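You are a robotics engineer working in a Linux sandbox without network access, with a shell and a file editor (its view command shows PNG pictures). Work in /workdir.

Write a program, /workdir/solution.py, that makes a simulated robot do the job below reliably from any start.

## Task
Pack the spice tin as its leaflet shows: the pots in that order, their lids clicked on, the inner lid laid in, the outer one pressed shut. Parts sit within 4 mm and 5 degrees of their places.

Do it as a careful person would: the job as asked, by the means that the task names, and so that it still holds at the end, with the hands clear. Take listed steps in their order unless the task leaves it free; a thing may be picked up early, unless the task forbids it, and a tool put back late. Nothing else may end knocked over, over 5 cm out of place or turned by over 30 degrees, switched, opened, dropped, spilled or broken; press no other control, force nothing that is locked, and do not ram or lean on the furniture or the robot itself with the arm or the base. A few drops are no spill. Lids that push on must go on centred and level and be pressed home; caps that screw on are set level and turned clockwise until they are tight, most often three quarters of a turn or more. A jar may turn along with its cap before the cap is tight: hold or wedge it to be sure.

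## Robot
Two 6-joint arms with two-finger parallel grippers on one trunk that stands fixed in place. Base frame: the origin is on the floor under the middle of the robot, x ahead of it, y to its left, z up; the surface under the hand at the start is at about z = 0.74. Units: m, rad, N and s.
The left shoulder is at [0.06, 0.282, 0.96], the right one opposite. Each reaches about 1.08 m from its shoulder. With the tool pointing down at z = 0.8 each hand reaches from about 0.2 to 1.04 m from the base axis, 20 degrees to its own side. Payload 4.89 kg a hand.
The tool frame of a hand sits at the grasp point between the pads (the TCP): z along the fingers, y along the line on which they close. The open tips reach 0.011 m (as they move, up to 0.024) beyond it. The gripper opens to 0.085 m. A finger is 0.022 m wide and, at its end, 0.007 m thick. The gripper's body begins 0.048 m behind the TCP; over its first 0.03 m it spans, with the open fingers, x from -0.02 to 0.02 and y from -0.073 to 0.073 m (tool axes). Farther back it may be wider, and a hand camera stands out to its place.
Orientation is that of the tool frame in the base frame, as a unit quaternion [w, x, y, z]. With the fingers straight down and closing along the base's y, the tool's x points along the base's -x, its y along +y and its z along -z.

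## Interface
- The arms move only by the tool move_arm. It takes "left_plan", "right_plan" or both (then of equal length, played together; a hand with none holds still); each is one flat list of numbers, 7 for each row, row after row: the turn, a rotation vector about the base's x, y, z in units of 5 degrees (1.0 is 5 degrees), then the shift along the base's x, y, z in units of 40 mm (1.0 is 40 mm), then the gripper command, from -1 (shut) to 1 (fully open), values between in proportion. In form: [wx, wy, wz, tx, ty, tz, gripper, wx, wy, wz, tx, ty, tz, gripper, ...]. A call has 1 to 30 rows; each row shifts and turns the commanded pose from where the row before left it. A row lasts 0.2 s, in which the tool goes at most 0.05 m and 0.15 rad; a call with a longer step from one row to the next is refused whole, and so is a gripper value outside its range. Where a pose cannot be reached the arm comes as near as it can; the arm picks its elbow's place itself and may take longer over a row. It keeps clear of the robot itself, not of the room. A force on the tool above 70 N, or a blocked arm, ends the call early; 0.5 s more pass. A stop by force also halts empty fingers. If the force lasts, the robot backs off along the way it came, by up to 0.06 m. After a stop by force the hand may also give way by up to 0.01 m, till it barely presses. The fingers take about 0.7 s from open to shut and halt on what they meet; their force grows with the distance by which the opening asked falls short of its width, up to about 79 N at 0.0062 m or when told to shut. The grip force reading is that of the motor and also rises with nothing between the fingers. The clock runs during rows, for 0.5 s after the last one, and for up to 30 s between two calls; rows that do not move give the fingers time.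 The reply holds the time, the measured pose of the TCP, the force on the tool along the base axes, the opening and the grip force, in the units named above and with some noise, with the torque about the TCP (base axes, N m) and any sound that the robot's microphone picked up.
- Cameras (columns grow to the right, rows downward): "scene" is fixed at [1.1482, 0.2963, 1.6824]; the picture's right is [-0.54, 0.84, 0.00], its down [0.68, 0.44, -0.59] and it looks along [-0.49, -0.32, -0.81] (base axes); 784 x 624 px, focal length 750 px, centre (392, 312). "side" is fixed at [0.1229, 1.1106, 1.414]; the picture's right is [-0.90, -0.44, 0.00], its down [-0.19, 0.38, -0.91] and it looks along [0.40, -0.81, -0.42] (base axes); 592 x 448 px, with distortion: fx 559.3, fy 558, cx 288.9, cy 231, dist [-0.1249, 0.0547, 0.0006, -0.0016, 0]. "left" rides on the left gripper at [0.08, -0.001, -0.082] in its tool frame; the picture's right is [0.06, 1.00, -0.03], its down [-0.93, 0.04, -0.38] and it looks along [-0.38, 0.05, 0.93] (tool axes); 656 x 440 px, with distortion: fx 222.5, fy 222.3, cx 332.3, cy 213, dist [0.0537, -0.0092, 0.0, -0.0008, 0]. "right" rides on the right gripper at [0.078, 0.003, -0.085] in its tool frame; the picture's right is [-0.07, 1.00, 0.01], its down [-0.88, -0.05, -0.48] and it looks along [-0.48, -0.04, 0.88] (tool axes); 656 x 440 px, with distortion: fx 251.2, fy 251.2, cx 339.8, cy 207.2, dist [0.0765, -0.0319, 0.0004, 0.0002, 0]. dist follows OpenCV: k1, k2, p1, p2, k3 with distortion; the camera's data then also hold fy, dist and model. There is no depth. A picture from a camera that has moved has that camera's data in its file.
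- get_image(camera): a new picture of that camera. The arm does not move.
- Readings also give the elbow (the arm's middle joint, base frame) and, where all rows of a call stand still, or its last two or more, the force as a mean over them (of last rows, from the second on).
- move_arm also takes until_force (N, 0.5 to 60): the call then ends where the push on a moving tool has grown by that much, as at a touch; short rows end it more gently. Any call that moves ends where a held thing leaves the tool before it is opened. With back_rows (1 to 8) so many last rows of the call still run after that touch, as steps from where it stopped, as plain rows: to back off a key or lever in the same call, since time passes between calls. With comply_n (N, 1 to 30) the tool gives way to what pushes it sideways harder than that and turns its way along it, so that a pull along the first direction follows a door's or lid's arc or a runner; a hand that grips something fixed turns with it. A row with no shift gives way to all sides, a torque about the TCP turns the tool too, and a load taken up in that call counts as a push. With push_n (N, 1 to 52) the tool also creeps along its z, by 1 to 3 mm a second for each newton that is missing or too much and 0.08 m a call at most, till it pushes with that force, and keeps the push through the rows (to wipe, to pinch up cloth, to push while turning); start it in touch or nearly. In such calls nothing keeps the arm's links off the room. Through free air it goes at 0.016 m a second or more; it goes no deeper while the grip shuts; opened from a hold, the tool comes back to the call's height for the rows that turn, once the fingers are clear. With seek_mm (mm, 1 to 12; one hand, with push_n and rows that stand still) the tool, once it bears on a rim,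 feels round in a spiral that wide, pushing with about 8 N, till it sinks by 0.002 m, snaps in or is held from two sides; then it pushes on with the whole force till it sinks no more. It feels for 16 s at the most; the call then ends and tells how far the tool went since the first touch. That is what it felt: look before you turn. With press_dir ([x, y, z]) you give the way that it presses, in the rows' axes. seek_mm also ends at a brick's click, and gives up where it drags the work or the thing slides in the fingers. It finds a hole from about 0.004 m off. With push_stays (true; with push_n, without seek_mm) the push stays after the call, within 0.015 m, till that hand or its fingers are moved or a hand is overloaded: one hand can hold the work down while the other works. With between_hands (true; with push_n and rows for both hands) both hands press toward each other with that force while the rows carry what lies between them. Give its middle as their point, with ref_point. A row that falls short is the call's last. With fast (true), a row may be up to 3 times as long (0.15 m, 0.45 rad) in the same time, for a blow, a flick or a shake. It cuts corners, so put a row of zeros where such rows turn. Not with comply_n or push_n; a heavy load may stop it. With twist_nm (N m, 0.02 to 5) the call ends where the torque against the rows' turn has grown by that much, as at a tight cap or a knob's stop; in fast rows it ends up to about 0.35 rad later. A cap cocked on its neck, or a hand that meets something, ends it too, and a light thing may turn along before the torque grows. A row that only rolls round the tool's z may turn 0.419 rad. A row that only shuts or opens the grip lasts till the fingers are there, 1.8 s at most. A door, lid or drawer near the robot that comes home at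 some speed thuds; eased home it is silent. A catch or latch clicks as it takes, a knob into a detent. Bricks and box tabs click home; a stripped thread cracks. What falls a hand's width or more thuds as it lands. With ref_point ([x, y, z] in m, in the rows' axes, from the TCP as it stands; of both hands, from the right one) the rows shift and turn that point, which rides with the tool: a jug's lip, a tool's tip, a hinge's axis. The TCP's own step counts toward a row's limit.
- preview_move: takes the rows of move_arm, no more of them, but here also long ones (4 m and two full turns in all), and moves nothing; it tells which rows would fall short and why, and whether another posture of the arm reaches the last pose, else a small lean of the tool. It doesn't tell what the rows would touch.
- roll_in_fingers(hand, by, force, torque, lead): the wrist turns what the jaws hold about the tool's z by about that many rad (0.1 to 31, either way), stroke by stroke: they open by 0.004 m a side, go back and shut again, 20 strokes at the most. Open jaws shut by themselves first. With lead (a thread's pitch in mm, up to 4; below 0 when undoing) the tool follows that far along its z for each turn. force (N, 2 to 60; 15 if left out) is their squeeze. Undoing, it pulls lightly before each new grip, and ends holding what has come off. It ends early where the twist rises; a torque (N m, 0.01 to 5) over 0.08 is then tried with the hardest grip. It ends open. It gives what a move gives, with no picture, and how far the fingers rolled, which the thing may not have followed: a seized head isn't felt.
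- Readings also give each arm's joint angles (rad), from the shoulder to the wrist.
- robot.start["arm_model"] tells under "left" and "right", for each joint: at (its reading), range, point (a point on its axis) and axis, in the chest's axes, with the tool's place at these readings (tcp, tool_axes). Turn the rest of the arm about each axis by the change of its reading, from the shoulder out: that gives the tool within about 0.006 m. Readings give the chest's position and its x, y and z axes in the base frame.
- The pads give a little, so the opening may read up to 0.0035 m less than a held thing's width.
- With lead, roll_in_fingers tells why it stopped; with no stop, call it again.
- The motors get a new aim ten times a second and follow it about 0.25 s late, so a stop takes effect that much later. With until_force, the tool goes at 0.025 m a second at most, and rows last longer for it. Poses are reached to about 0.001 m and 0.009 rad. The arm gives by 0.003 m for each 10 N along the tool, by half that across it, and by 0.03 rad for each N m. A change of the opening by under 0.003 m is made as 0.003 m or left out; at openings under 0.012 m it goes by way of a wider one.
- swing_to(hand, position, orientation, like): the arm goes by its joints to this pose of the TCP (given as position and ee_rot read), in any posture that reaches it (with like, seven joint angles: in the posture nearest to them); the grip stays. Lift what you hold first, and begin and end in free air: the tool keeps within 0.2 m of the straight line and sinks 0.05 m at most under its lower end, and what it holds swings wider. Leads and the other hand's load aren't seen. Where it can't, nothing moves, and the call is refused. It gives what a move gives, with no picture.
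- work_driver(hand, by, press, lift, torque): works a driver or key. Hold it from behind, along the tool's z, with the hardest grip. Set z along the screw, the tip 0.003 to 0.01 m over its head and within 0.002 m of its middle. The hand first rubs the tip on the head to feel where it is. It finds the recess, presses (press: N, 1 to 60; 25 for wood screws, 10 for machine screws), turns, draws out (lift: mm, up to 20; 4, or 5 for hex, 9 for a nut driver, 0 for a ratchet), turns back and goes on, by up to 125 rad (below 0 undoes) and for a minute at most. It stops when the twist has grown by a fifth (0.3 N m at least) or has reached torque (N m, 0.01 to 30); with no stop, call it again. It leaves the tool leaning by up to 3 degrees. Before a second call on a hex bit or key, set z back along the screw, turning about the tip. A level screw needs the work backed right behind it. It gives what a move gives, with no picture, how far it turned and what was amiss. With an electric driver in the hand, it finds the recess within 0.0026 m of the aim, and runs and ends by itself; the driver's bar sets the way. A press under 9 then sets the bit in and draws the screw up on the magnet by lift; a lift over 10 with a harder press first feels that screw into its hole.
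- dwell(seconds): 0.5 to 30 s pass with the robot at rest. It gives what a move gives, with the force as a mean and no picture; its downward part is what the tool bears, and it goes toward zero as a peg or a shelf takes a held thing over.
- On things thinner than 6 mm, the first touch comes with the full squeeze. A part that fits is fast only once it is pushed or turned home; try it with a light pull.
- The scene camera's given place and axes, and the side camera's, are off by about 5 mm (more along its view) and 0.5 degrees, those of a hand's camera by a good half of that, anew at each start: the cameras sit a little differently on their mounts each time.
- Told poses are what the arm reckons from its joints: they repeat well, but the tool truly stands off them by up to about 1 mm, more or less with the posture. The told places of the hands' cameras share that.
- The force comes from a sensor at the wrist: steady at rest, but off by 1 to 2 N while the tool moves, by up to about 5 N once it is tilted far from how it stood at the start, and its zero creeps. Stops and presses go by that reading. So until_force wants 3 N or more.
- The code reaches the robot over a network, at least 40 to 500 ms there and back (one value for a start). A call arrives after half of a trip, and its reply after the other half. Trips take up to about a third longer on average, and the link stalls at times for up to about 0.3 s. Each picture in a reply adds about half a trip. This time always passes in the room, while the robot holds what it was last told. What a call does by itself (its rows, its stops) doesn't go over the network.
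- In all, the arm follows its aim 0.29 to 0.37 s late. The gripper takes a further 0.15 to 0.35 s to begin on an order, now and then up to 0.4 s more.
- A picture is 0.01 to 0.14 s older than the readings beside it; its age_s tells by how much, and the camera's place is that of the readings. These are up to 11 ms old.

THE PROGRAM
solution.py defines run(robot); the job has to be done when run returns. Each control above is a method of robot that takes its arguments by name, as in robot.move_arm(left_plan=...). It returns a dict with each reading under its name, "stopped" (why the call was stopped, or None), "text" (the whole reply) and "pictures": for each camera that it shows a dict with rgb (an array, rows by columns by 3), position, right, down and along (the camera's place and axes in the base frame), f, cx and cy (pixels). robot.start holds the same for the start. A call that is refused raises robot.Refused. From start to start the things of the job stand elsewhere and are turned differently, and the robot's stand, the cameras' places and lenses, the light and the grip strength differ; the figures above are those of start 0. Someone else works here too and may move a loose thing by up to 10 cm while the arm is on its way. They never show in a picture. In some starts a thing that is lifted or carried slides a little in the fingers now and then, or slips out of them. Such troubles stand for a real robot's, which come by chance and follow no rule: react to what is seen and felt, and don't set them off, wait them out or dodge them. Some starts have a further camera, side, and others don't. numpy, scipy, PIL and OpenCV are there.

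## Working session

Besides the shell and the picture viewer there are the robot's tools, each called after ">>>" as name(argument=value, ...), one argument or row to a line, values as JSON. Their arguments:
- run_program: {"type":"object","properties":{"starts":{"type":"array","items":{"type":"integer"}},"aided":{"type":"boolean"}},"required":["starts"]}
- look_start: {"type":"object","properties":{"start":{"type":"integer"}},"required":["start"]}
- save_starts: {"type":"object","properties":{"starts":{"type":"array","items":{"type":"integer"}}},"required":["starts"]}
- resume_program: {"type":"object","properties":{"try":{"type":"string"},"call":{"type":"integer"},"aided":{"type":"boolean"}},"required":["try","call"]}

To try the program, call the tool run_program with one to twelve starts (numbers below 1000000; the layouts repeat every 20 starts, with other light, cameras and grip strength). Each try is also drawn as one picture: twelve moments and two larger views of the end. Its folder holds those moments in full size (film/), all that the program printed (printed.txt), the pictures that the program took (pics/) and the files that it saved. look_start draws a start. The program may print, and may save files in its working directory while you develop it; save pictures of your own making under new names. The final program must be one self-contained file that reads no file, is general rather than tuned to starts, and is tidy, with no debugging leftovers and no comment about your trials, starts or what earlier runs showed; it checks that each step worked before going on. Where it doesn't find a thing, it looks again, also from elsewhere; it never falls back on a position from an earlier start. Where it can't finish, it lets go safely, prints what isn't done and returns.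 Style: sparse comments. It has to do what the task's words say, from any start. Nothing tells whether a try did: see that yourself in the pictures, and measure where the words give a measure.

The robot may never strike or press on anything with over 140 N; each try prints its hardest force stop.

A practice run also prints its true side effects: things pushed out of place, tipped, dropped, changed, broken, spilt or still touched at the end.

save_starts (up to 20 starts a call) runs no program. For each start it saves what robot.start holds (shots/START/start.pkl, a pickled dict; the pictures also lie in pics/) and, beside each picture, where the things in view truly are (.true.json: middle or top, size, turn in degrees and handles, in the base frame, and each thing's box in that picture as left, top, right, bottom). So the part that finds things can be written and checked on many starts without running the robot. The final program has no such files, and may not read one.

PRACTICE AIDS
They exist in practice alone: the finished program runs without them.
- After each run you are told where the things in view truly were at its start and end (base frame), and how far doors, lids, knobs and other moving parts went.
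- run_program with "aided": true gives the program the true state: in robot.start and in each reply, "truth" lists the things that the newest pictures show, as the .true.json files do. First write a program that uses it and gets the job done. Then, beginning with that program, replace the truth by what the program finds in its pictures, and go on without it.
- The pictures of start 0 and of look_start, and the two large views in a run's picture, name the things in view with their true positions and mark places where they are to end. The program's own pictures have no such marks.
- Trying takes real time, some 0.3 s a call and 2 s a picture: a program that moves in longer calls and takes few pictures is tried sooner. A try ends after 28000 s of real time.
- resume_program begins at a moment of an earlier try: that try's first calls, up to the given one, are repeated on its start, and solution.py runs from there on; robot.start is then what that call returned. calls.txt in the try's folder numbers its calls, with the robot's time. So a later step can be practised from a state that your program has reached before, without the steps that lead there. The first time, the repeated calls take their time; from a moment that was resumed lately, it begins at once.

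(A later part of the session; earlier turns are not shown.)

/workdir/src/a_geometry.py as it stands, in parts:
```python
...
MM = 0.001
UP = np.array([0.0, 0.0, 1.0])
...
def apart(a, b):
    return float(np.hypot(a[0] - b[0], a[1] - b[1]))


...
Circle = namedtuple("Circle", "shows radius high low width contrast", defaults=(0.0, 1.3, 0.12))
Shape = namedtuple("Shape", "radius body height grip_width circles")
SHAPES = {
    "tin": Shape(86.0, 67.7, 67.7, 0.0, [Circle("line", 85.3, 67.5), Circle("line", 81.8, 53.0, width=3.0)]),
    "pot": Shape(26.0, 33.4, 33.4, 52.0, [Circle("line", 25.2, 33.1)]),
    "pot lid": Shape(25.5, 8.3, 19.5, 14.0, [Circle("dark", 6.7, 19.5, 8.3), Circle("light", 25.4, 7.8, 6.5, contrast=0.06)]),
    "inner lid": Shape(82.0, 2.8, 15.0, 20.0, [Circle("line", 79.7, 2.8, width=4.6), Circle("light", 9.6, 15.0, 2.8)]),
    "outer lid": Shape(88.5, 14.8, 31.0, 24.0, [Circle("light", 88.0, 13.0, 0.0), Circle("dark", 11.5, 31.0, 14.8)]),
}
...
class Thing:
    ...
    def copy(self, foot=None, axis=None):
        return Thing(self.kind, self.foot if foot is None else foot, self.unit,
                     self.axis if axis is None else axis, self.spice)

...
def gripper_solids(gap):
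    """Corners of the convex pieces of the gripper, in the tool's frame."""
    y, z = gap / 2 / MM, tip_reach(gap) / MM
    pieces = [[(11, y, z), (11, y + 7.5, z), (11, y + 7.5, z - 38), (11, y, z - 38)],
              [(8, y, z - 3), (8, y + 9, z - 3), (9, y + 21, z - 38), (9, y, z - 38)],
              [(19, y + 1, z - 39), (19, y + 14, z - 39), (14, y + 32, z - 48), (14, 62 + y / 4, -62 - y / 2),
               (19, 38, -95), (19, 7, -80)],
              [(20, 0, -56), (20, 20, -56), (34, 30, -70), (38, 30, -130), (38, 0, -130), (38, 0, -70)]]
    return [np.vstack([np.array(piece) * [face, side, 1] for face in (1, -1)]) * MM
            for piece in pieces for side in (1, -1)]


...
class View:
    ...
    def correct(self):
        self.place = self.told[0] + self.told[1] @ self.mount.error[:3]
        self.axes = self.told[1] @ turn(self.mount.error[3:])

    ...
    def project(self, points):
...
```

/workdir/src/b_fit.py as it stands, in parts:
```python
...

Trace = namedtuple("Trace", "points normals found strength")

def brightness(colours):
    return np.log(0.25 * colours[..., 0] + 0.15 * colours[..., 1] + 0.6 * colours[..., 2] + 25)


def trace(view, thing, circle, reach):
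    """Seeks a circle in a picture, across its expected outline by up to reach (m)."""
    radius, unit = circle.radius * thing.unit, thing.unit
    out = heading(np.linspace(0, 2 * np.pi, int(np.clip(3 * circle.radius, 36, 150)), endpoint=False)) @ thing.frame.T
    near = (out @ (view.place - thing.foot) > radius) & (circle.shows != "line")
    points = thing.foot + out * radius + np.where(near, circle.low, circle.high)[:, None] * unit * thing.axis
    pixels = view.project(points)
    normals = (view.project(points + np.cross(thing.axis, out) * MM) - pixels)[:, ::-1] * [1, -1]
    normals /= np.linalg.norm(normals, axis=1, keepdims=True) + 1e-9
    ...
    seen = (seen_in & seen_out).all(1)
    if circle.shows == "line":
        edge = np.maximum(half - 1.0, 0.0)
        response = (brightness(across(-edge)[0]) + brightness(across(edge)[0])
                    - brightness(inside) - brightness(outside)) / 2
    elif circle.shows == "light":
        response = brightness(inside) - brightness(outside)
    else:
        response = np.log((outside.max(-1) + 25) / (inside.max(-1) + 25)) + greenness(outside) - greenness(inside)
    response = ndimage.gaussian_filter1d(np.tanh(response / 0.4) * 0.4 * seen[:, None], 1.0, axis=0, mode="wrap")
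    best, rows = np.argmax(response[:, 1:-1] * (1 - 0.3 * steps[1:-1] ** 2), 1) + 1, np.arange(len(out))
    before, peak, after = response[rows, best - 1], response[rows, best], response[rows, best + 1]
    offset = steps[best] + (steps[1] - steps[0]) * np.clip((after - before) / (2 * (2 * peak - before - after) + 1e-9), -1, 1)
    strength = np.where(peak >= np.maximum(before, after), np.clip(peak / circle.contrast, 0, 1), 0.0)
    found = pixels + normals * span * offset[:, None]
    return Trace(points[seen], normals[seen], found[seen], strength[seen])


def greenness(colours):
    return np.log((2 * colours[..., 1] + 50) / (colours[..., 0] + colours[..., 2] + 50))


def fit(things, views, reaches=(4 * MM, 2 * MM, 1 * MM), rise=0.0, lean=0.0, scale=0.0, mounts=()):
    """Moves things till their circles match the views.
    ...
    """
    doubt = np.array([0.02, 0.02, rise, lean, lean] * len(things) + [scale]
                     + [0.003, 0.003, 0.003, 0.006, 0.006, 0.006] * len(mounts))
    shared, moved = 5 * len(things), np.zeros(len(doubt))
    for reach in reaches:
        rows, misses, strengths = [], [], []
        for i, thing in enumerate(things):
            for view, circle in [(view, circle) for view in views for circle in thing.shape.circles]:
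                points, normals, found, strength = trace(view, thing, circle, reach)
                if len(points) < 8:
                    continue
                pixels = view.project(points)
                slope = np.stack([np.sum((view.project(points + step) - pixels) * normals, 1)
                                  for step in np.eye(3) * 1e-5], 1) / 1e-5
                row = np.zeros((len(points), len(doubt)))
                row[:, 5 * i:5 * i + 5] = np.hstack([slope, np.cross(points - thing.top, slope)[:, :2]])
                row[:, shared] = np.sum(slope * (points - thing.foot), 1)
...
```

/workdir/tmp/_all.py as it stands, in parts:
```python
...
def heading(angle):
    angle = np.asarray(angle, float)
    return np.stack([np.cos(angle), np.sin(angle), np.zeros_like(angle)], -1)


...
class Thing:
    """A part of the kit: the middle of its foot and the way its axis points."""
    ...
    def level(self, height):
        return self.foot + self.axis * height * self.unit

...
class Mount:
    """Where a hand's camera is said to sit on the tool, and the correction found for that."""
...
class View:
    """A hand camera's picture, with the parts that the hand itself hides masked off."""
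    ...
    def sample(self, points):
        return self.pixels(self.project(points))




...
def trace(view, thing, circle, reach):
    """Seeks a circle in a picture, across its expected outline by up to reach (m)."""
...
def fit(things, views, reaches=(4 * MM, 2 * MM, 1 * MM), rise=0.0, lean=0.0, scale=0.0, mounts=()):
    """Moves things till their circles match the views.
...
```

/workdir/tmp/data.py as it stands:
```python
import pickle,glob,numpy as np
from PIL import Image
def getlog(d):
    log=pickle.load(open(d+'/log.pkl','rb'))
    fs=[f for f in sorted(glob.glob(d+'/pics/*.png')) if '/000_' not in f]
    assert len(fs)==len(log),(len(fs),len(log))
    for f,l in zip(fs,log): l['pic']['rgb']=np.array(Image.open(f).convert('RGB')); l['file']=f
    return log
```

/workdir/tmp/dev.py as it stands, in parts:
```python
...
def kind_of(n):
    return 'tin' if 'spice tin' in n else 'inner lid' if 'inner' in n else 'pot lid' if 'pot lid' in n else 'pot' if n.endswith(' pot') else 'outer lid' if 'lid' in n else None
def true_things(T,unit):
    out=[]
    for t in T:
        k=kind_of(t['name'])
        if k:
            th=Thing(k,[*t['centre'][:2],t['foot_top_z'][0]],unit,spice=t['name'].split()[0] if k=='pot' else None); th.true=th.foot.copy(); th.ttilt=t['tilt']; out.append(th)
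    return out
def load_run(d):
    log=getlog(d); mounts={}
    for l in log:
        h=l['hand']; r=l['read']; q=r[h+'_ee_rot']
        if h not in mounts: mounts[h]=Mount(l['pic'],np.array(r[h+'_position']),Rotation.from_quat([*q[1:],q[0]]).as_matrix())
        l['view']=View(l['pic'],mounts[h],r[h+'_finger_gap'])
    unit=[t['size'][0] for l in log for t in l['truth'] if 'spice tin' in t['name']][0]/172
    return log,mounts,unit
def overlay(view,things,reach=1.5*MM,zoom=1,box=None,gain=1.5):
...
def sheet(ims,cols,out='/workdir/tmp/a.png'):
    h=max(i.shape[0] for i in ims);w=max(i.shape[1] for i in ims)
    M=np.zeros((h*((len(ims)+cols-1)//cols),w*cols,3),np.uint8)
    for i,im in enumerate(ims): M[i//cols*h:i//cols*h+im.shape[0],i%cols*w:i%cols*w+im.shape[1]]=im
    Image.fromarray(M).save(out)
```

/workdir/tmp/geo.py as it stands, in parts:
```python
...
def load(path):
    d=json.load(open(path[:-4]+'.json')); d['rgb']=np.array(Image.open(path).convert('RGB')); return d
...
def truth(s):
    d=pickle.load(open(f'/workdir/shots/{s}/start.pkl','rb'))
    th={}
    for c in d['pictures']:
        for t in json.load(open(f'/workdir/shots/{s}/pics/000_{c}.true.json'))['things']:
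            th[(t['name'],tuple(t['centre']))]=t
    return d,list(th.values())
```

```bash
cd /workdir && python - <<'E'
s=open('/workdir/src/a_geometry.py').read()
s=s.replace('Circle("line", 85.3, 67.5), Circle("line", 81.8, 53.0, width=3.0)','Circle("line", 85.2, 67.3), Circle("line", 81.7, 53.1, width=3.0)')
s=s.replace('Circle("line", 25.2, 33.1)','Circle("line", 25.2, 33.0)')
s=s.replace('Circle("dark", 6.7, 19.5, 8.3), Circle("light", 25.4, 7.8, 6.5','Circle("dark", 6.4, 19.6, 8.3), Circle("light", 25.0, 7.7, 6.4')
s=s.replace('Circle("line", 79.7, 2.8, width=4.6), Circle("light", 9.6, 15.0, 2.8)','Circle("line", 80.0, 3.1, width=4.4), Circle("light", 9.6, 15.6, 3.2)')
open('/workdir/src/a_geometry.py','w').write(s)
E
cat > tmp/t.py <<'E'
exec(open('/workdir/tmp/dev.py').read())
from scipy.optimize import least_squares
cal={}
for s in (2,3,5,6,10,13):
    log,mounts,unit=load_run(f'runs/009_start{s}')
    for h in ('right','left'):
        ls=[l for l in log if l['hand']==h and l['tag']!='leaflet']
        T={}
        for l in ls:
            for t in l['truth']: T[t['name']+str(t['centre'])]=t
        things=true_things(T.values(),unit)
        things=[t for t in things if not any(o is not t and str(o)==str(t) and apart(o.foot,t.foot)<(0.045 if t.kind=='pot lid' else 1) for o in things)]
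        things=[t for t in things if sum(apart(t.foot,l['view'].tcp)<0.18 for l in ls[2:])>=3]
        views=[l['view'] for l in ls]
        fit(things,views,(8*MM,6*MM,6*MM,4*MM,4*MM,2*MM,2*MM,MM,MM),rise=0.005,lean=0.1,scale=0.03,mounts=[mounts[h]])
        m=mounts[h]; cal[s,h]=(m.error.copy(),things[0].unit)
        print(s,h,'k %.4f true %.4f'%(things[0].unit*1e3,unit*1e3),'mount',m.axes@m.error[:3]*1e3,np.degrees(m.error[3:]),'off',np.median([t.foot-t.true for t in things],0)*1e3)
        obs=[(v,i,tr) for v in views for i,t in enumerate(things) for c in t.shape.circles for tr in [trace(v,t,c,MM)] if len(tr.points)>8]
        f0,c0,l0,e0=views[0].focal.copy(),views[0].centre.copy(),views[0].lens.copy(),m.error.copy()
        def res(x):
            m.error=e0+x[4:10]*1e-3
            for v in views: v.focal=f0*(1+x[0]/100); v.centre=c0+x[1:3]; v.lens=l0+[x[3]/100,0,0,0,0]; v.correct()
            return np.concatenate([np.sum((tr.found-v.project(tr.points+x[11+3*i:14+3*i]*1e-3+(tr.points-things[i].foot)*x[10]/100))*tr.normals,1)*tr.strength for v,i,tr in obs]+[x[4:]*0.1])
        r=least_squares(res,np.zeros(11+3*len(things)),loss='cauchy',f_scale=0.4,max_nfev=8)
        print('      f%% cx cy k1%%',r.x[:4],'dk%%%.2f'%r.x[10],'res %.3f -> %.3f'%(np.median(abs(res(0*r.x))),np.median(abs(r.fun))))
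        res(0*r.x)
        if s in(13,3) and h=='right':
            for l in ls:
                o=[t.copy() for t in things if t.kind=='pot' and apart(t.foot,l['view'].place)<0.2 and len(trace(l['view'],t,t.shape.circles[0],MM).points)>70]; f=[t.foot.copy() for t in o]
                if o: fit(o,[l['view']],(2*MM,MM)); print('          ',l['tag'][:6],l['pic'].get('age_s'),*[(t.foot-a)[:2]*1e3 for t,a in zip(o,f)])
pickle.dump(cal,open('tmp/cal.pkl','wb'))
E
python tmp/t.py
```

```text
2 right k 1.0140 true 1.0174 mount [ 4.29 -1.02 -0.83] [-0.09  0.13 -0.18] off [-0.29  0.33 -0.26]
      f%% cx cy k1%% [0.09 0.3  0.03 0.05] dk%-0.00 res 0.081 -> 0.079
2 left k 1.0141 true 1.0174 mount [ 2.31 -0.74 -2.04] [ 0.23  0.04 -0.02] off [-0.02  0.15 -1.17]
      f%% cx cy k1%% [0.04 0.23 0.08 0.03] dk%-0.00 res 0.077 -> 0.076
3 right k 1.0472 true 1.0465 mount [-1.33 -1.48  1.12] [-0.13 -0.53 -0.08] off [0.78 0.6  0.24]
      f%% cx cy k1%% [ 0.17  0.67  0.04 -0.05] dk%0.01 res 0.076 -> 0.079
           survey 0.095 [-0.01  0.28] [-0.14  0.67]
           survey 0.107 [-0.23  0.02]
           calib 0.096 [ 0.29 -0.24] [ 0.09 -0.15] [-0.96 -0.96]
           calib 0.093 [-0.1  0.1] [-0.16  0.16]
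           calib 0.11 [-0.11  0.12] [-0.03 -0.18]
           A [0.4 0.116 [-0.14  0.01] [-0.13 -0.  ]
           B [0.4 0.098 [-0.19 -0.16]
           A [0.6 0.114 [ 0.01 -0.11]
           B [0.6 0.109 [0.1  0.15]
           A [0.5 0.114 [ 0.03 -0.09]
           B [0.5 0.109 [0.13 0.05] [0.17 0.11]
           A [0.5 0.093 [ 0.01 -0.07]
           B [0.5 0.121 [ 0.15 -0.01]
3 left k 1.0488 true 1.0465 mount [ 1.74  0.66 -0.26] [ 0.09 -0.04 -0.13] off [ 0.1  -0.12 -0.1 ]
      f%% cx cy k1%% [0.   0.19 0.   0.02] dk%-0.01 res 0.071 -> 0.069
5 right k 1.1575 true 1.1570 mount [-0.09 -1.28 -1.49] [-0.11  0.15  0.03] off [ 0.39 -0.46 -0.58]
      f%% cx cy k1%% [ 0.01 -0.06  0.1   0.02] dk%0.00 res 0.074 -> 0.072
5 left k 1.1579 true 1.1570 mount [-2.01  1.67  1.21] [-0.05  0.04 -0.06] off [ 0.55 -1.26  0.19]
      f%% cx cy k1%% [-0.01 -0.   -0.14  0.04] dk%0.00 res 0.060 -> 0.060
6 right k 1.0054 true 1.0058 mount [ 0.41  0.94 -1.19] [-0.11  0.02 -0.07] off [ 0.25 -0.25 -0.5 ]
      f%% cx cy k1%% [-0.03  0.13  0.26 -0.01] dk%0.00 res 0.092 -> 0.091
6 left k 1.0047 true 1.0058 mount [-1.54  2.25  0.4 ] [-0.23  0.08 -0.19] off [-0.6  -0.37  0.09]
      f%% cx cy k1%% [ 0.02 -0.04 -0.01 -0.02] dk%-0.01 res 0.052 -> 0.052
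10 right k 1.0660 true 1.0698 mount [-0.92 -2.67 -1.44] [-0.1  0.1 -0. ] off [0.06 0.1  0.01]
      f%% cx cy k1%% [-0.16  0.17 -0.02  0.05] dk%0.01 res 0.059 -> 0.060
10 left k 1.0661 true 1.0698 mount [-4.83 -1.32 -0.61] [0.06 0.18 0.06] off [ 0.22 -0.29 -0.11]
      f%% cx cy k1%% [-0.08  0.17 -0.23 -0.01] dk%0.01 res 0.064 -> 0.060
13 right k 1.0908 true 1.0930 mount [-2.51 -1.18  3.8 ] [ 0.02 -0.07  0.06] off [0.73 0.99 1.01]
      f%% cx cy k1%% [ 0.14  0.36 -0.04 -0.03] dk%-0.02 res 0.084 -> 0.086
           survey 0.035 [0.18 0.09]
           survey 0.035 [-0.07 -0.03] [-0.06 -0.04] [-0.08  0.11]
           calib 0.026 [ 0.11 -0.8 ] [-0.05 -0.29]
           calib 0.024 [-0.   -0.08] [-0.02 -0.05] [-0.16  0.13]
           calib 0.028 [-0.19 -0.29] [-0.16 -0.51]
           A [0.7 0.044 [ 0.04 -0.38]
           B [0.7 0.035 [-0.37 -0.29]
           A [0.6 0.039 [-0.05 -0.26] [-0.05 -0.23]
           B [0.6 0.031 [0.2  0.08] [0.06 0.21]
           A [0.6 0.046 [0.09 0.02] [0.   0.26] [0.06 0.12]
           B [0.6 0.037 [-0.14  0.01] [-0.17  0.09]
           A [0.6 0.03 [-0.02  0.01]
13 left k 1.0924 true 1.0930 mount [-1.05 -0.97  0.12] [-0.13 -0.18 -0.24] off [ 0.3  -0.04 -0.4 ]
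      f%% cx cy k1%% [ 0.05  0.01  0.16 -0.05] dk%-0.01 res 0.073 -> 0.072
```

```bash
cd /workdir && cat > tmp/t.py <<'E'
exec(open('/workdir/tmp/dev.py').read())
cal=pickle.load(open('tmp/cal.pkl','rb'))
def polar(v,t,h,r0,r1,sc=8):
    a=np.linspace(0,2*np.pi,900); az=np.arctan2(*(v.place-t.foot)[1::-1])
    r=np.arange(r0,r1,1/sc)
    P=t.level(h)+heading(a+az-np.pi/2)[None]*r[:,None,None]*t.unit
    c,seen=v.sample(P); im=np.clip(c*1.3*(0.5+0.5*seen[...,None]),0,255).astype(np.uint8).copy()
    for x in range(int(r0)+1,int(r1)):
        if x%2==0:
            y=int((x-r0)*sc); im[y,::150]=[255,0,0]; im[y,1::150]=[255,0,0];im[y,2::150]=[255,0,0]; cv2.putText(im,str(x),(5,y+4),0,0.35,(255,255,0))
    im[-2:]=0
    return im
ims=[]
for s in (2,5,6,13):
    log,mounts,unit=load_run(f'runs/009_start{s}')
    for h in mounts: mounts[h].error=cal[s,h][0]
    unit=cal[s,'left'][1]
    for l in log: l['view'].correct()
    tin=[t for l in log for t in true_things(l['truth'],unit) if t.kind=='tin'][0]
    vs=sorted([l['view'] for l in log[5:]],key=lambda v:-len(trace(v,tin,tin.shape.circles[0],MM).points))
    for v in vs[:2]:
        fit([tin],[v],(2*MM,MM)); ims.append(polar(v,tin,67.3,75,93))
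    o=Thing('outer lid',tin.foot+[0,-.29,0],unit)
    v=[l['view'] for l in log[:4] if l['hand']=='right']
    best=max(((sum(trace(w,o.copy(o.foot+[x,y,0]),c,3*MM).strength.sum()*(1 if c.radius>50 else 3) for w in v for c in o.shape.circles),x,y) for x in np.arange(-.09,.09,.005) for y in np.arange(-.06,.05,.005)))
    o.foot+=[best[1],best[2],0]
    vs=sorted([l['view'] for l in log[5:] if l['hand']=='right'],key=lambda v:-len(trace(v,o,o.shape.circles[0],MM).points)+300*apart(v.place,o.foot))
    fit([o],v+vs[:4],(5*MM,3*MM,2*MM,MM)); print(s,o.foot*1e3)
    ims.append(polar(vs[0],o,14.5,68,95,5.3));ims.append(polar(v[1],o,14.5,68,95,5.3))
sheet(ims,2)
E
python tmp/t.py
```

```text
2 [ 673.12 -440.98  756.  ]
5 [ 655.31 -326.32  740.  ]
6 [ 760.34 -342.41  742.  ]
13 [ 841.98 -328.07  757.  ]
```

View /workdir/tmp/a.png

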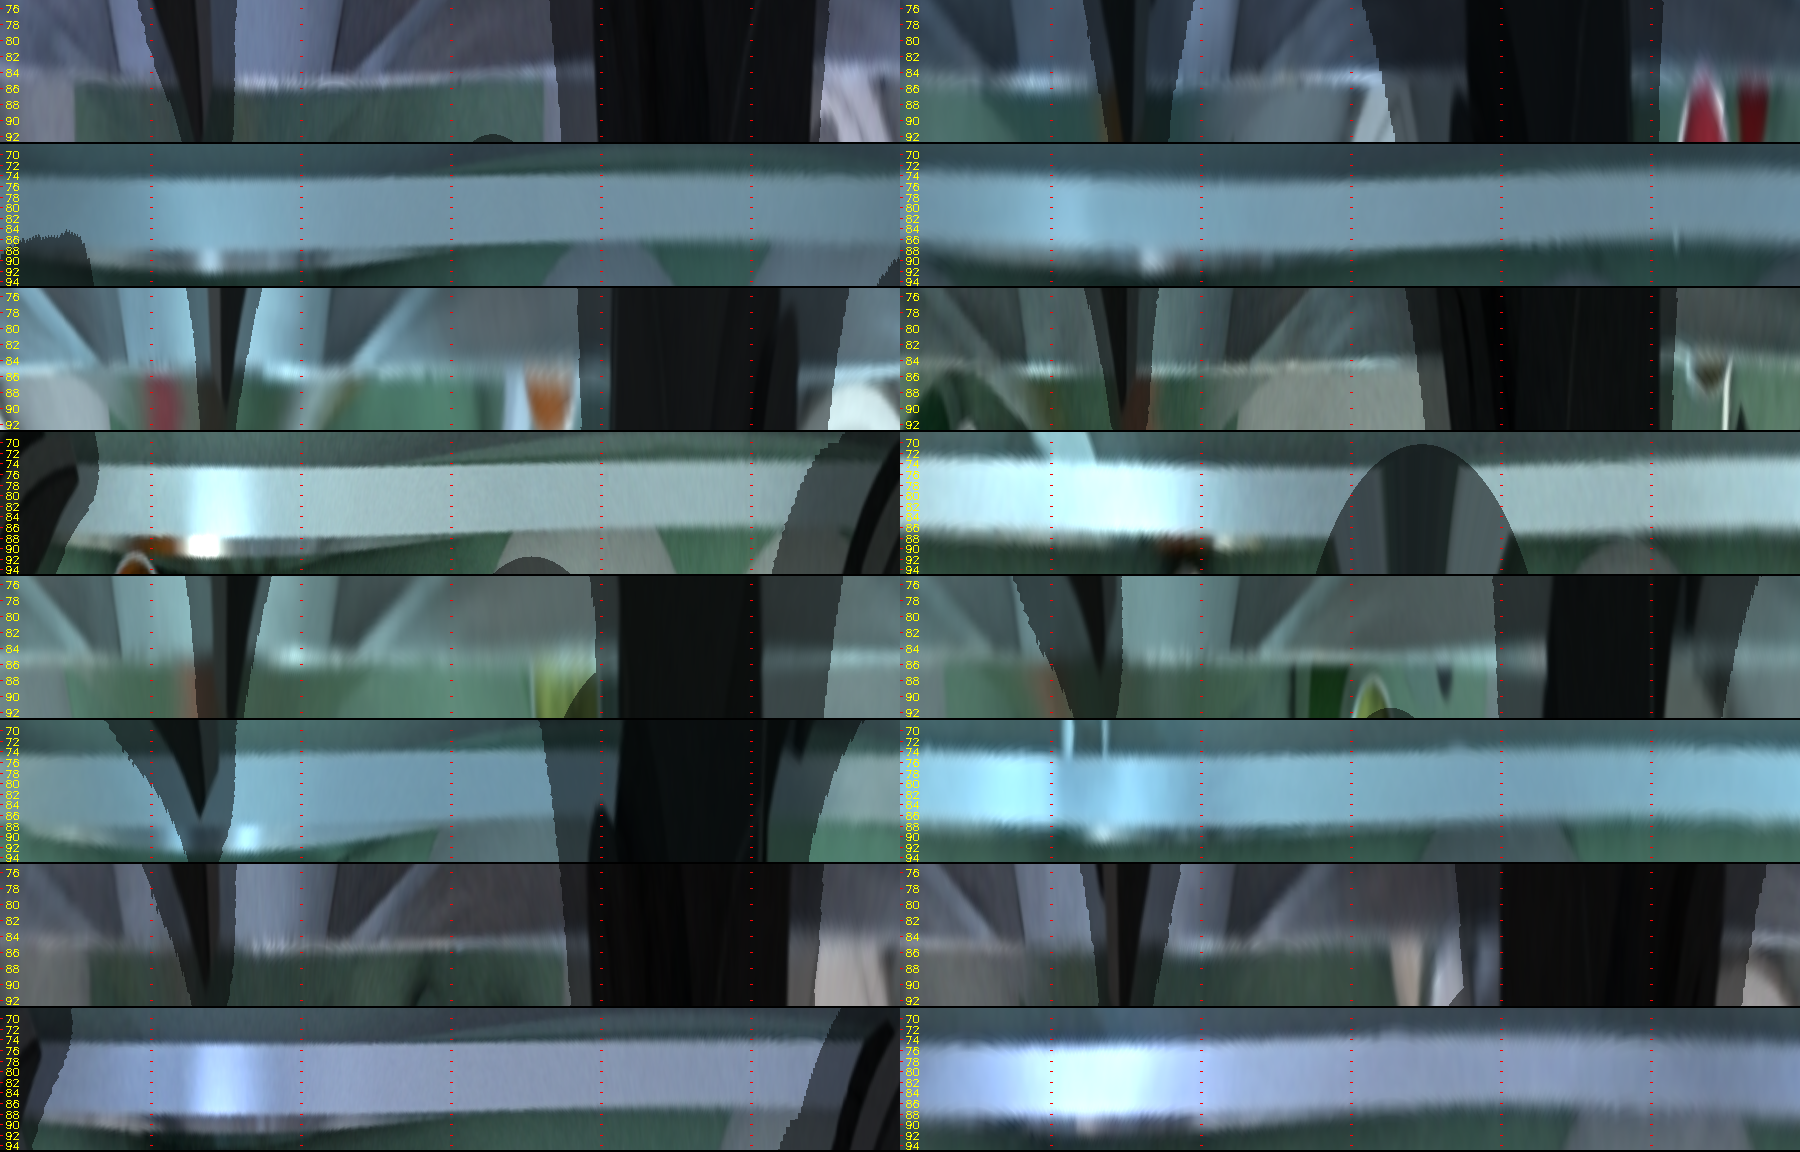

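```bash
cd /workdir && cat >> tmp/dev.py <<'E'
def load_pic(f):
    d=json.load(open(f[:-4]+'.json')); d['rgb']=np.array(Image.open(f).convert('RGB')); return d
def start_mounts(s):
    d=pickle.load(open(f'/workdir/shots/{s}/start.pkl','rb'))
    return d,{h:Mount(d['pictures'][h],np.array(d[h+'_position']),Rotation.from_quat(np.roll(d[h+'_ee_rot'],-1)).as_matrix()) for h in('left','right')}
def polar(v,t,h,r0,r1,sc=8,gain=1.3):
    a=np.linspace(0,2*np.pi,900); az=np.arctan2(*(v.place-t.foot)[1::-1])
    r=np.arange(r0,r1,1/sc)
    P=t.level(h)+heading(a+az-np.pi/2)[None]*r[:,None,None]*t.unit
    c,seen=v.sample(P); im=np.clip(c*gain*(0.5+0.5*seen[...,None]),0,255).astype(np.uint8).copy()
    for x in range(int(r0)+1,int(r1)):
        if x%2==0:
            y=int((x-r0)*sc); im[y,::150]=[255,0,0]; im[y,1::150]=[255,0,0];im[y,2::150]=[255,0,0]; cv2.putText(im,str(x),(5,y+4),0,0.35,(255,255,0))
    im[-2:]=0
    return im
E
cat > tmp/t.py <<'E'
exec(open('/workdir/tmp/dev.py').read())
d,mounts=start_mounts(0)
ims=[];full=[]
for n in ('010','040','055','071','086','100','109'):
    v=View(load_pic(f'runs/005_start0/pics/{n}_left.png'),mounts['left'],0.05)
    tin=Thing('tin',[.737,.034,.749],MM)
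    fit([tin],[v],(6*MM,4*MM,2*MM,MM,MM),rise=0.003); print(n,tin.foot*1e3,v.place)
    ims+= [polar(v,tin,67.3,75,93,gain=1),polar(v,tin,53.1,72,90,gain=1)]
    full.append(overlay(v,[tin],gain=1.1))
sheet(ims,2); sheet(full[1:],3,'tmp/m1.png')
E
python tmp/t.py
```

```text
010 [739.15  33.09 742.76] [0.72 0.06 0.96]
040 [735.14  34.5  743.71] [0.72 0.01 0.96]
055 [739.62  32.6  742.46] [0.67 0.15 0.96]
071 [738.59  35.67 742.25] [0.6  0.03 0.96]
086 [735.4   35.84 742.06] [ 0.67 -0.08  0.96]
100 [739.48  33.15 742.75] [0.69 0.1  0.96]
109 [738.15  35.13 742.87] [0.71 0.03 0.96]
```

View /workdir/tmp/a.png

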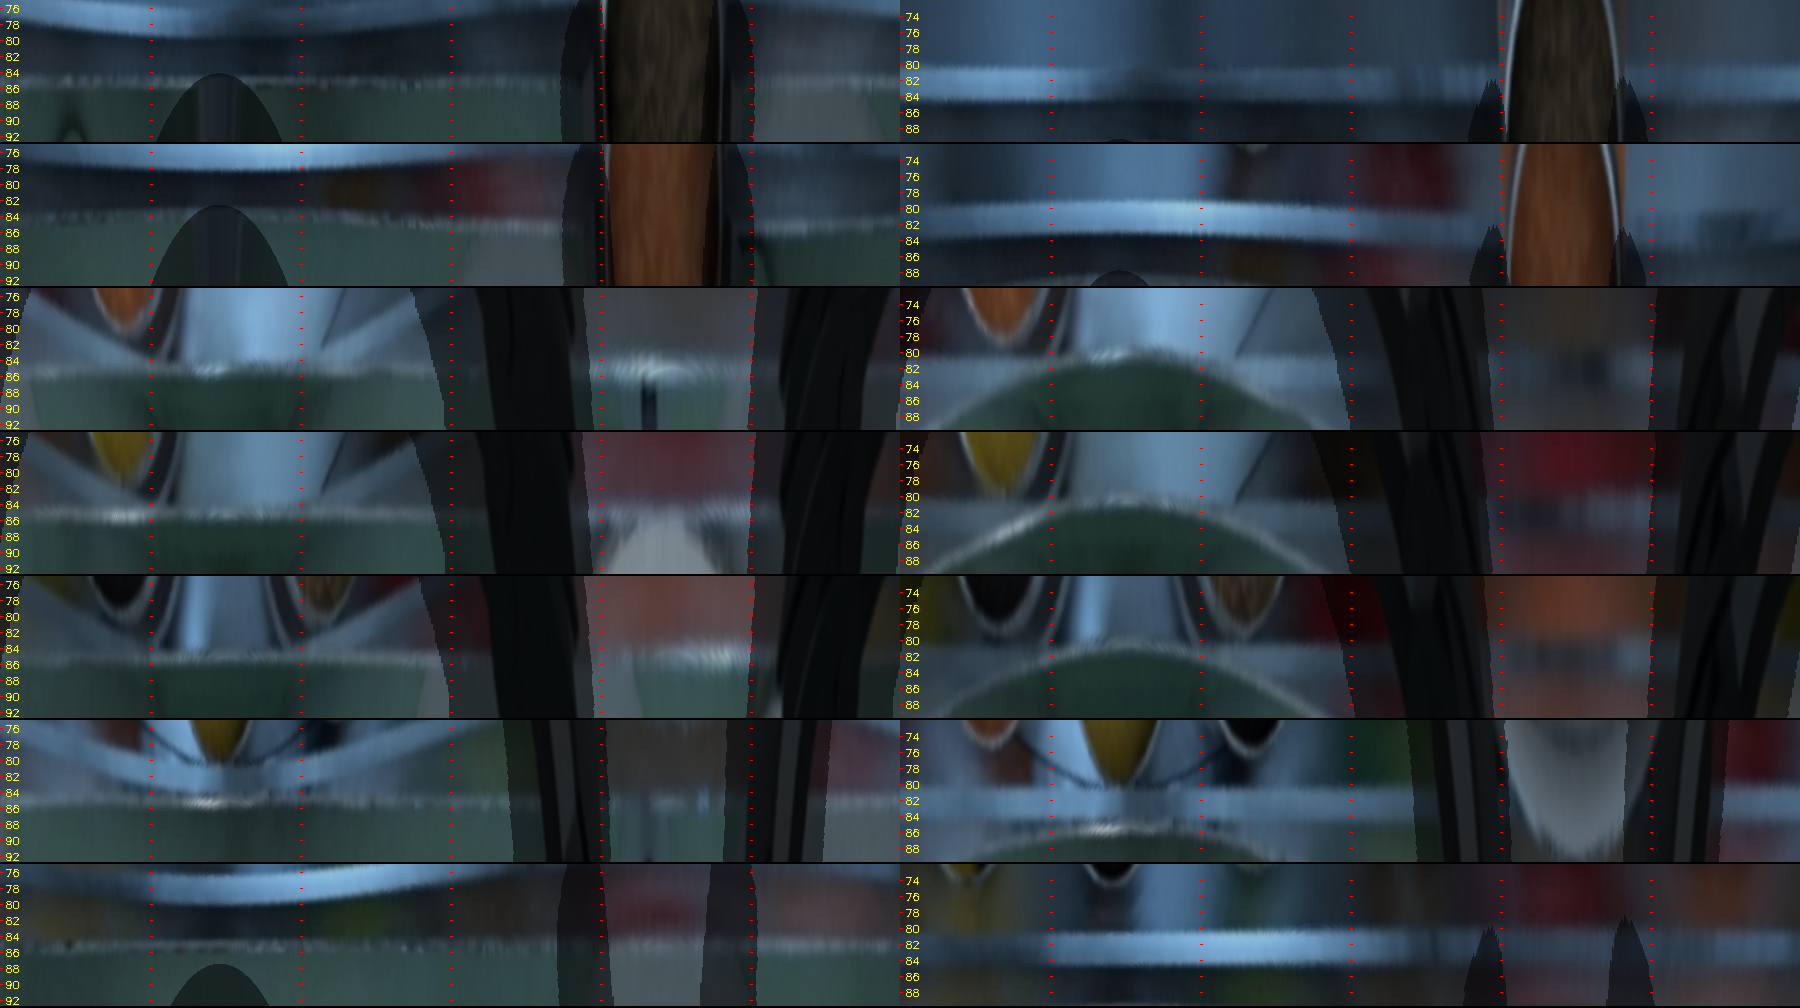

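View /workdir/tmp/m1.png

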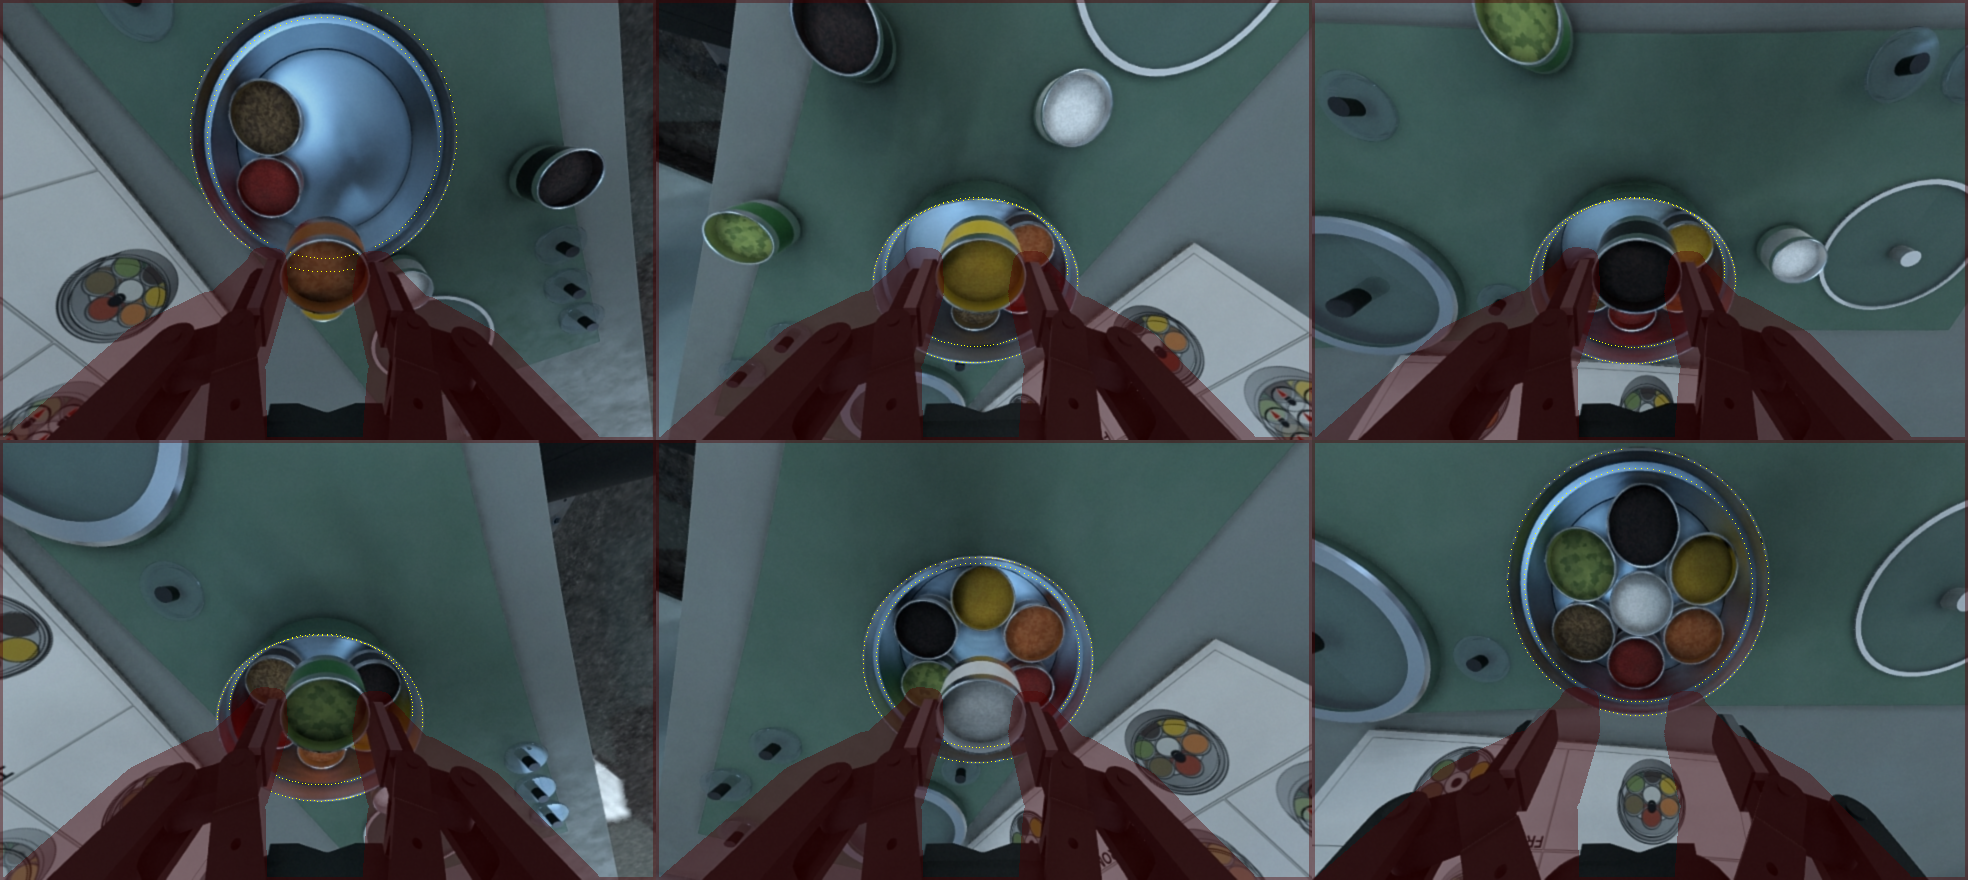

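```bash
cd /workdir && python - <<'E'
s=open('/workdir/src/a_geometry.py').read()
s=s.replace("[(20, 0, -56), (20, 20, -56), (34, 30, -70), (38, 30, -130), (38, 0, -130), (38, 0, -70)]]","[(20, 0, -48), (20, 20, -48), (34, 32, -72), (38, 32, -130), (38, 0, -130), (38, 0, -72)]]")
s=s.replace('Circle("line", 85.2, 67.3), Circle("line", 81.7, 53.1, width=3.0)','Circle("line", 85.1, 67.3), Circle("line", 82.0, 53.1, width=3.6)')
s=s.replace('Shape(88.5, 14.8, 31.0, 24.0, [Circle("light", 88.0, 13.0, 0.0), Circle("dark", 11.5, 31.0, 14.8)])','Shape(87.5, 14.8, 31.0, 24.0, [Circle("line", 80.5, 14.5, width=13.0), Circle("dark", 11.5, 31.0, 14.8)])')
open('/workdir/src/a_geometry.py','w').write(s)
E
cat > src/c_find.py <<'E'


# ---------------------------------------------------------------- finding

def support(view, thing):
    """How well a picture bears a thing out, from 0 to 1, and what share of it is in view."""
    scores, shares = [], []
    for circle in thing.shape.circles:
        points, normals, found, strength, share = trace(view, thing, circle, 2 * MM)
        miss = np.sum((found - view.project(points)) * normals, 1)
        scores.append(np.sum(strength * np.exp(-(miss / 0.9) ** 2)) / max(len(points), 8))
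        shares.append(share)
    return float(np.prod(scores) ** (1 / len(scores))), min(shares)


def ring_response(colours, seen, circle, per_cell):
    """How much each cell of a plan view looks like the middle of this circle."""
    cells = np.arange(-int((circle.radius + circle.width) / per_cell) - 4, 1)
    x, y = np.meshgrid(*[np.concatenate([cells, -cells[-2::-1]])] * 2, indexing="ij")
    out = np.hypot(x, y) + 1e-6
    image = ndimage.gaussian_filter(darkness(colours) if circle.shows == "dark" else brightness(colours), 1.0)
    along_x, along_y = np.gradient(image)

    def ring(radius):
        weights = np.exp(-0.5 * ((out - radius / per_cell) / (0.8 + radius / 80)) ** 2)
        return weights / weights.sum()

    if circle.shows == "line" and circle.width < 4:
        (xx, xy), yy = np.gradient(along_x), np.gradient(along_y, axis=1)
        parts, least = [xx, xy * 2 ** 0.5, yy], circle.contrast / 16
        kernels = ring(circle.radius) * np.array([x * x, x * y * 2 ** 0.5, y * y]) / out ** 2
    else:
        edges = ring(circle.radius)
        if circle.shows == "line":
            edges = (ring(circle.radius + circle.width / 2) - ring(circle.radius - circle.width / 2)) / 2
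        parts, least, kernels = [along_x, along_y], circle.contrast / 8, edges * np.array([x, y]) / out
    weight = seen / (np.linalg.norm(parts, axis=0) + least)
    return -sum(cv2.filter2D((part * weight).astype(np.float32), -1, kernel, borderType=cv2.BORDER_CONSTANT)
                for part, kernel in zip(parts, kernels))


def spot(view, like, reach, count):
    """The likeliest things of one kind in a picture, within reach of where like stands, as (score, thing)."""
    cell = (1.0 if like.shape.radius < 50 else 1.5) * like.unit
    cells = np.arange(-reach - like.radius, reach + like.radius, cell)
    grid = np.stack([*np.meshgrid(cells, cells, indexing="ij"), np.zeros((len(cells),) * 2)], -1)
    response = 0.0
    for circle in like.shape.circles:
        height = circle.high if circle.shows == "line" else (circle.high + circle.low) / 2
        response += ring_response(*view.sample(grid + like.foot + UP * height * like.unit), circle, cell / like.unit)
    response[np.linalg.norm(grid, axis=-1) > reach] = 0
    peaks = np.argwhere((response == ndimage.maximum_filter(response, 15)) & (response > 0.08))
    found = []
    for peak in sorted(map(tuple, peaks), key=lambda peak: -response[peak])[:count]:
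        thing = like.copy(like.foot + grid[peak], UP)
        fit([thing], [view], (3 * MM, 2 * MM, MM), rise=0.004, lean=0.05 * (like.kind == "pot"))
        score, share = support(view, thing)
        found.append((score * min(1.0, share / 0.7), thing))
    return sorted(found, key=lambda pair: -pair[0])
E
python - <<'E'
s=open('/workdir/src/b_fit.py').read()
s=s.replace('"points normals found strength")','"points normals found strength share")').replace("found[seen], strength[seen])","found[seen], strength[seen], seen.mean())")
s=s.replace("points, normals, found, strength = trace","points, normals, found, strength, _ = trace")
s=s.replace("np.log((outside.max(-1) + 25) / (inside.max(-1) + 25)) + greenness(outside) - greenness(inside)","darkness(inside) - darkness(outside)")
s=s.replace('''def greenness(colours):
    return np.log((2 * colours[..., 1] + 50) / (colours[..., 0] + colours[..., 2] + 50))


''','')
s=s.replace('''def trace(view''','''def darkness(colours):
    """High on the black knobs, low on the green mat and on all that is bright."""
    return -np.log(colours.max(-1) + 25) - np.log((colours[..., 1] + 25) / (colours[..., 0] + colours[..., 2] + 50))


def trace(view''',1)
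open('/workdir/src/b_fit.py','w').write(s)
E
cat > tmp/t.py <<'E'
exec(open('/workdir/tmp/dev.py').read())
for s in (2,3,5,6,10,13):
    log,mounts,unit=load_run(f'runs/009_start{s}')
    for l in log[:4]:
        v=l['view']; T=true_things(l['truth'],unit); t0=time.time(); out=''
        for kind,n in (('pot',10),('pot lid',10),('tin',3),('inner lid',3),('outer lid',3)):
            c=spot(v,Thing(kind,[v.place[0]+0.0,v.place[1],0.75],unit),0.35,n)
            good=[];bad=[]
            for sc,t in c:
                (good if any(o.kind==kind and apart(o.foot,t.foot)<0.025 for o in T) else bad).append(int(sc*100))
            vis=sum(o.kind==kind and apart(o.foot,v.place)<0.34 and support(v,o)[1]>.9 for o in T)
            out+=f' | {kind} {vis}: '+' '.join(map(str,good))+' /'+' '.join(map(str,bad[:2]))
        print(s,l['hand'][0],'%.1fs'%(time.time()-t0),out)
E
python tmp/t.py
```

```text
2 l 1.0s  | pot 3: 96 94 49 41 41 /19 17 | pot lid 3: 84 72 50 /26 24 | tin 0:  /6 5 | inner lid 1: 67 /7 5 | outer lid 0:  /8 6
2 r 0.9s  | pot 6: 96 93 92 86 78 34 29 /27 23 | pot lid 4: 78 78 64 53 /16 15 | tin 0: 40 /12 9 | inner lid 0:  /13 11 | outer lid 0:  /33 4
2 l 0.9s  | pot 1: 97 96 /21 21 | pot lid 0:  /20 14 | tin 0:  /7 4 | inner lid 1: 68 /8 6 | outer lid 0:  /6 5
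2 r 0.9s  | pot 3: 89 89 86 38 /52 40 | pot lid 1: 76 /26 24 | tin 1: 43 /11 10 | inner lid 0:  /20 11 | outer lid 0:  /37 10
3 l 0.8s  | pot 3: 98 95 88 39 /19 15 | pot lid 3: 69 59 58 /22 19 | tin 0:  /5 4 | inner lid 1: 82 /11 7 | outer lid 0:  /14 7
3 r 0.9s  | pot 6: 96 94 94 89 88 63 39 37 /18 14 | pot lid 4: 77 68 67 40 /22 18 | tin 0:  /13 12 | inner lid 0:  /10 4 | outer lid 0:  /31 15
3 l 0.9s  | pot 2: 98 93 /21 21 | pot lid 0:  /20 15 | tin 0:  /7 6 | inner lid 1: 76 7 /7 | outer lid 0:  /11 9
3 r 0.9s  | pot 3: 98 89 86 32 /42 33 | pot lid 1: 83 /27 24 | tin 1: 59 /8 3 | inner lid 0:  /13 11 | outer lid 0:  /53 8
5 l 0.8s  | pot 4: 92 92 84 82 76 29 /29 18 | pot lid 3: 78 52 46 /19 11 | tin 0:  /4 4 | inner lid 1: 55 /9 7 | outer lid 0:  /9 6
5 r 0.7s  | pot 4: 90 85 83 79 /16 12 | pot lid 4: 73 70 62 54 /16 13 | tin 0:  /8 8 | inner lid 0:  /8 7 | outer lid 0:  /32 12
5 l 0.7s  | pot 2: 79 78 /23 18 | pot lid 0:  /19 14 | tin 0: 8 /6 3 | inner lid 0: 58 /9 5 | outer lid 0:  /6 4
5 r 0.7s  | pot 1: 88 60 /52 49 | pot lid 1: 61 /32 21 | tin 0: 13 /8 6 | inner lid 0:  /13 10 | outer lid 0:  /17 9
6 l 0.9s  | pot 3: 88 82 75 52 33 /26 15 | pot lid 3: 39 22 /22 21 | tin 0:  /3 3 | inner lid 1: 53 /9 9 | outer lid 0:  /3 2
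6 r 0.9s  | pot 4: 93 90 87 86 42 33 31 /36 17 | pot lid 3: 81 64 61 19 /22 18 | tin 0:  /19 14 | inner lid 0:  /11 7 | outer lid 0:  /38 2
6 l 0.9s  | pot 2: 74 73 31 /29 17 | pot lid 1: 49 40 36 /12 11 | tin 1:  /3 2 | inner lid 1: 71 /6 5 | outer lid 0:  /4 2
6 r 0.9s  | pot 1: 95 92 /48 44 | pot lid 1: 71 /27 17 | tin 1:  /8 5 | inner lid 0:  /16 7 | outer lid 0:  /52 13
10 l 0.9s  | pot 4: 92 87 86 69 29 /15 11 | pot lid 3: 67 50 23 /18 15 | tin 0:  /7 6 | inner lid 0:  /14 9 | outer lid 0:  /2 2
10 r 0.8s  | pot 1: 92 69 35 31 /19 17 | pot lid 3: 57 54 50 /22 18 | tin 0:  /8 8 | inner lid 0:  /9 8 | outer lid 0:  /7 3
10 l 0.8s  | pot 6: 94 94 94 93 93 38 33 32 18 /12 | pot lid 2: 71 62 62 /13 12 | tin 0: 39 /3 3 | inner lid 1: 50 /6 5 | outer lid 0:  /5 3
10 r 0.8s  | pot 4: 96 96 91 90 /26 18 | pot lid 4: 83 80 70 38 /11 10 | tin 0:  /12 10 | inner lid 0:  /9 5 | outer lid 0:  /50 14
13 l 0.8s  | pot 3: 93 91 60 42 16 /25 17 | pot lid 3: 74 64 52 /29 23 | tin 0:  /6 5 | inner lid 1: 70 /11 6 | outer lid 0:  /15 11
13 r 0.8s  | pot 4: 88 82 80 73 45 40 /19 15 | pot lid 3: 76 70 61 /30 27 | tin 0:  /14 6 | inner lid 0:  /8 7 | outer lid 0:  /13 6
13 l 0.8s  | pot 2: 93 90 76 62 50 35 /15 12 | pot lid 3: 74 72 72 /20 16 | tin 1: 41 /5 3 | inner lid 1: 63 /8 4 | outer lid 0:  /8 6
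13 r 0.8s  | pot 3: 79 77 77 76 55 /46 29 | pot lid 4: 77 71 68 61 /12 11 | tin 1: 26 /10 2 | inner lid 0:  /6 4 | outer lid 0:  /33 13
```

```bash
cd /workdir && cat > tmp/t.py <<'E'
exec(open('/workdir/tmp/dev.py').read())
from collections import defaultdict
D=defaultdict(list)
def feat(c): 
    l=np.log(c+12); return np.array([l.mean(),l[0]-l[1],l[2]-l[1]])
def do(v,T,tag):
    tin=[t for t in T if t.kind=='tin']
    if not tin: return
    g=np.stack([*np.meshgrid(np.arange(-.17,.08,.005),np.arange(-.38,.38,.005)),np.zeros((152,50))],-1)+tin[0].foot
    c,seen=v.sample(g)
    for t in T:
        if t.kind!='pot' or apart(t.foot,v.place)>(v.place[2]-t.foot[2]): continue
        P=t.level(27.4)+heading(np.linspace(0,6.2,20))[None]*np.array([4,8,11,14])[:,None,None]*t.unit
        cc,s=v.sample(P)
        if not s.all(): continue
        m=seen&(np.linalg.norm(g-t.foot,axis=-1)<0.15)
        if m.sum()<50: continue
        mat=feat(np.median(c[m],0)); D[t.spice].append(np.r_[feat(np.median(cc[s],0))-mat,feat(np.median(cc[s],0))]); D['mat'].append(np.r_[mat,mat])
from geo import truth
for s in range(20):
    d,T=truth(s); _,m=start_mounts(s); unit=[t['size'][0] for t in T if 'spice tin' in t['name']][0]/172
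    for h in m: do(View(d['pictures'][h],m[h],0.085),true_things(T,unit),(s,h))
n0={k:len(v) for k,v in D.items()}
for s in (2,3,5,6,10,13):
    log,mounts,unit=load_run(f'runs/009_start{s}')
    for l in log: do(l['view'],true_things(l['truth'],unit),s)
for k,v in D.items(): print(k,n0[k],len(v),np.mean(v,0),np.std(v,0))
im=np.full((700,1400,3),200,np.uint8)
col=dict(red=(220,0,0),orange=(255,128,0),yellow=(255,255,0),green=(0,160,0),brown=(120,70,20),black=(0,0,0),white=(255,255,255))
for k in col:
    for f in D[k]:
        cv2.circle(im,(int(100+f[1]*250),int(200-f[2]*250)),2,col[k],-1); cv2.circle(im,(int(800+f[1]*250),int(400-f[0]*250)),2,col[k],-1)
sheet([im],1)
E
python tmp/t.py
```

```text
orange 27 88 [ 0.1   0.82 -0.44  4.45  0.54 -0.54] [0.12 0.1  0.2  0.16 0.08 0.21]
mat 175 593 [ 4.34 -0.28 -0.1   4.34 -0.28 -0.1 ] [0.12 0.06 0.05 0.12 0.06 0.05]
black 29 94 [-0.53  0.31  0.15  3.77  0.02  0.05] [0.09 0.04 0.03 0.12 0.04 0.04]
white 24 76 [ 0.78  0.2   0.14  5.11 -0.1   0.04] [0.1  0.03 0.05 0.12 0.04 0.05]
red 23 92 [-0.26  1.19  0.1   4.1   0.93  0.01] [0.13 0.12 0.26 0.13 0.1  0.25]
brown 22 79 [-0.13  0.4  -0.16  4.2   0.13 -0.25] [0.11 0.05 0.05 0.14 0.04 0.06]
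green 28 93 [ 0.04  0.05 -0.46  4.41 -0.23 -0.56] [0.09 0.05 0.07 0.12 0.06 0.07]
yellow 22 71 [ 0.16  0.46 -1.09  4.47  0.18 -1.21] [0.11 0.08 0.24 0.15 0.08 0.27]
```

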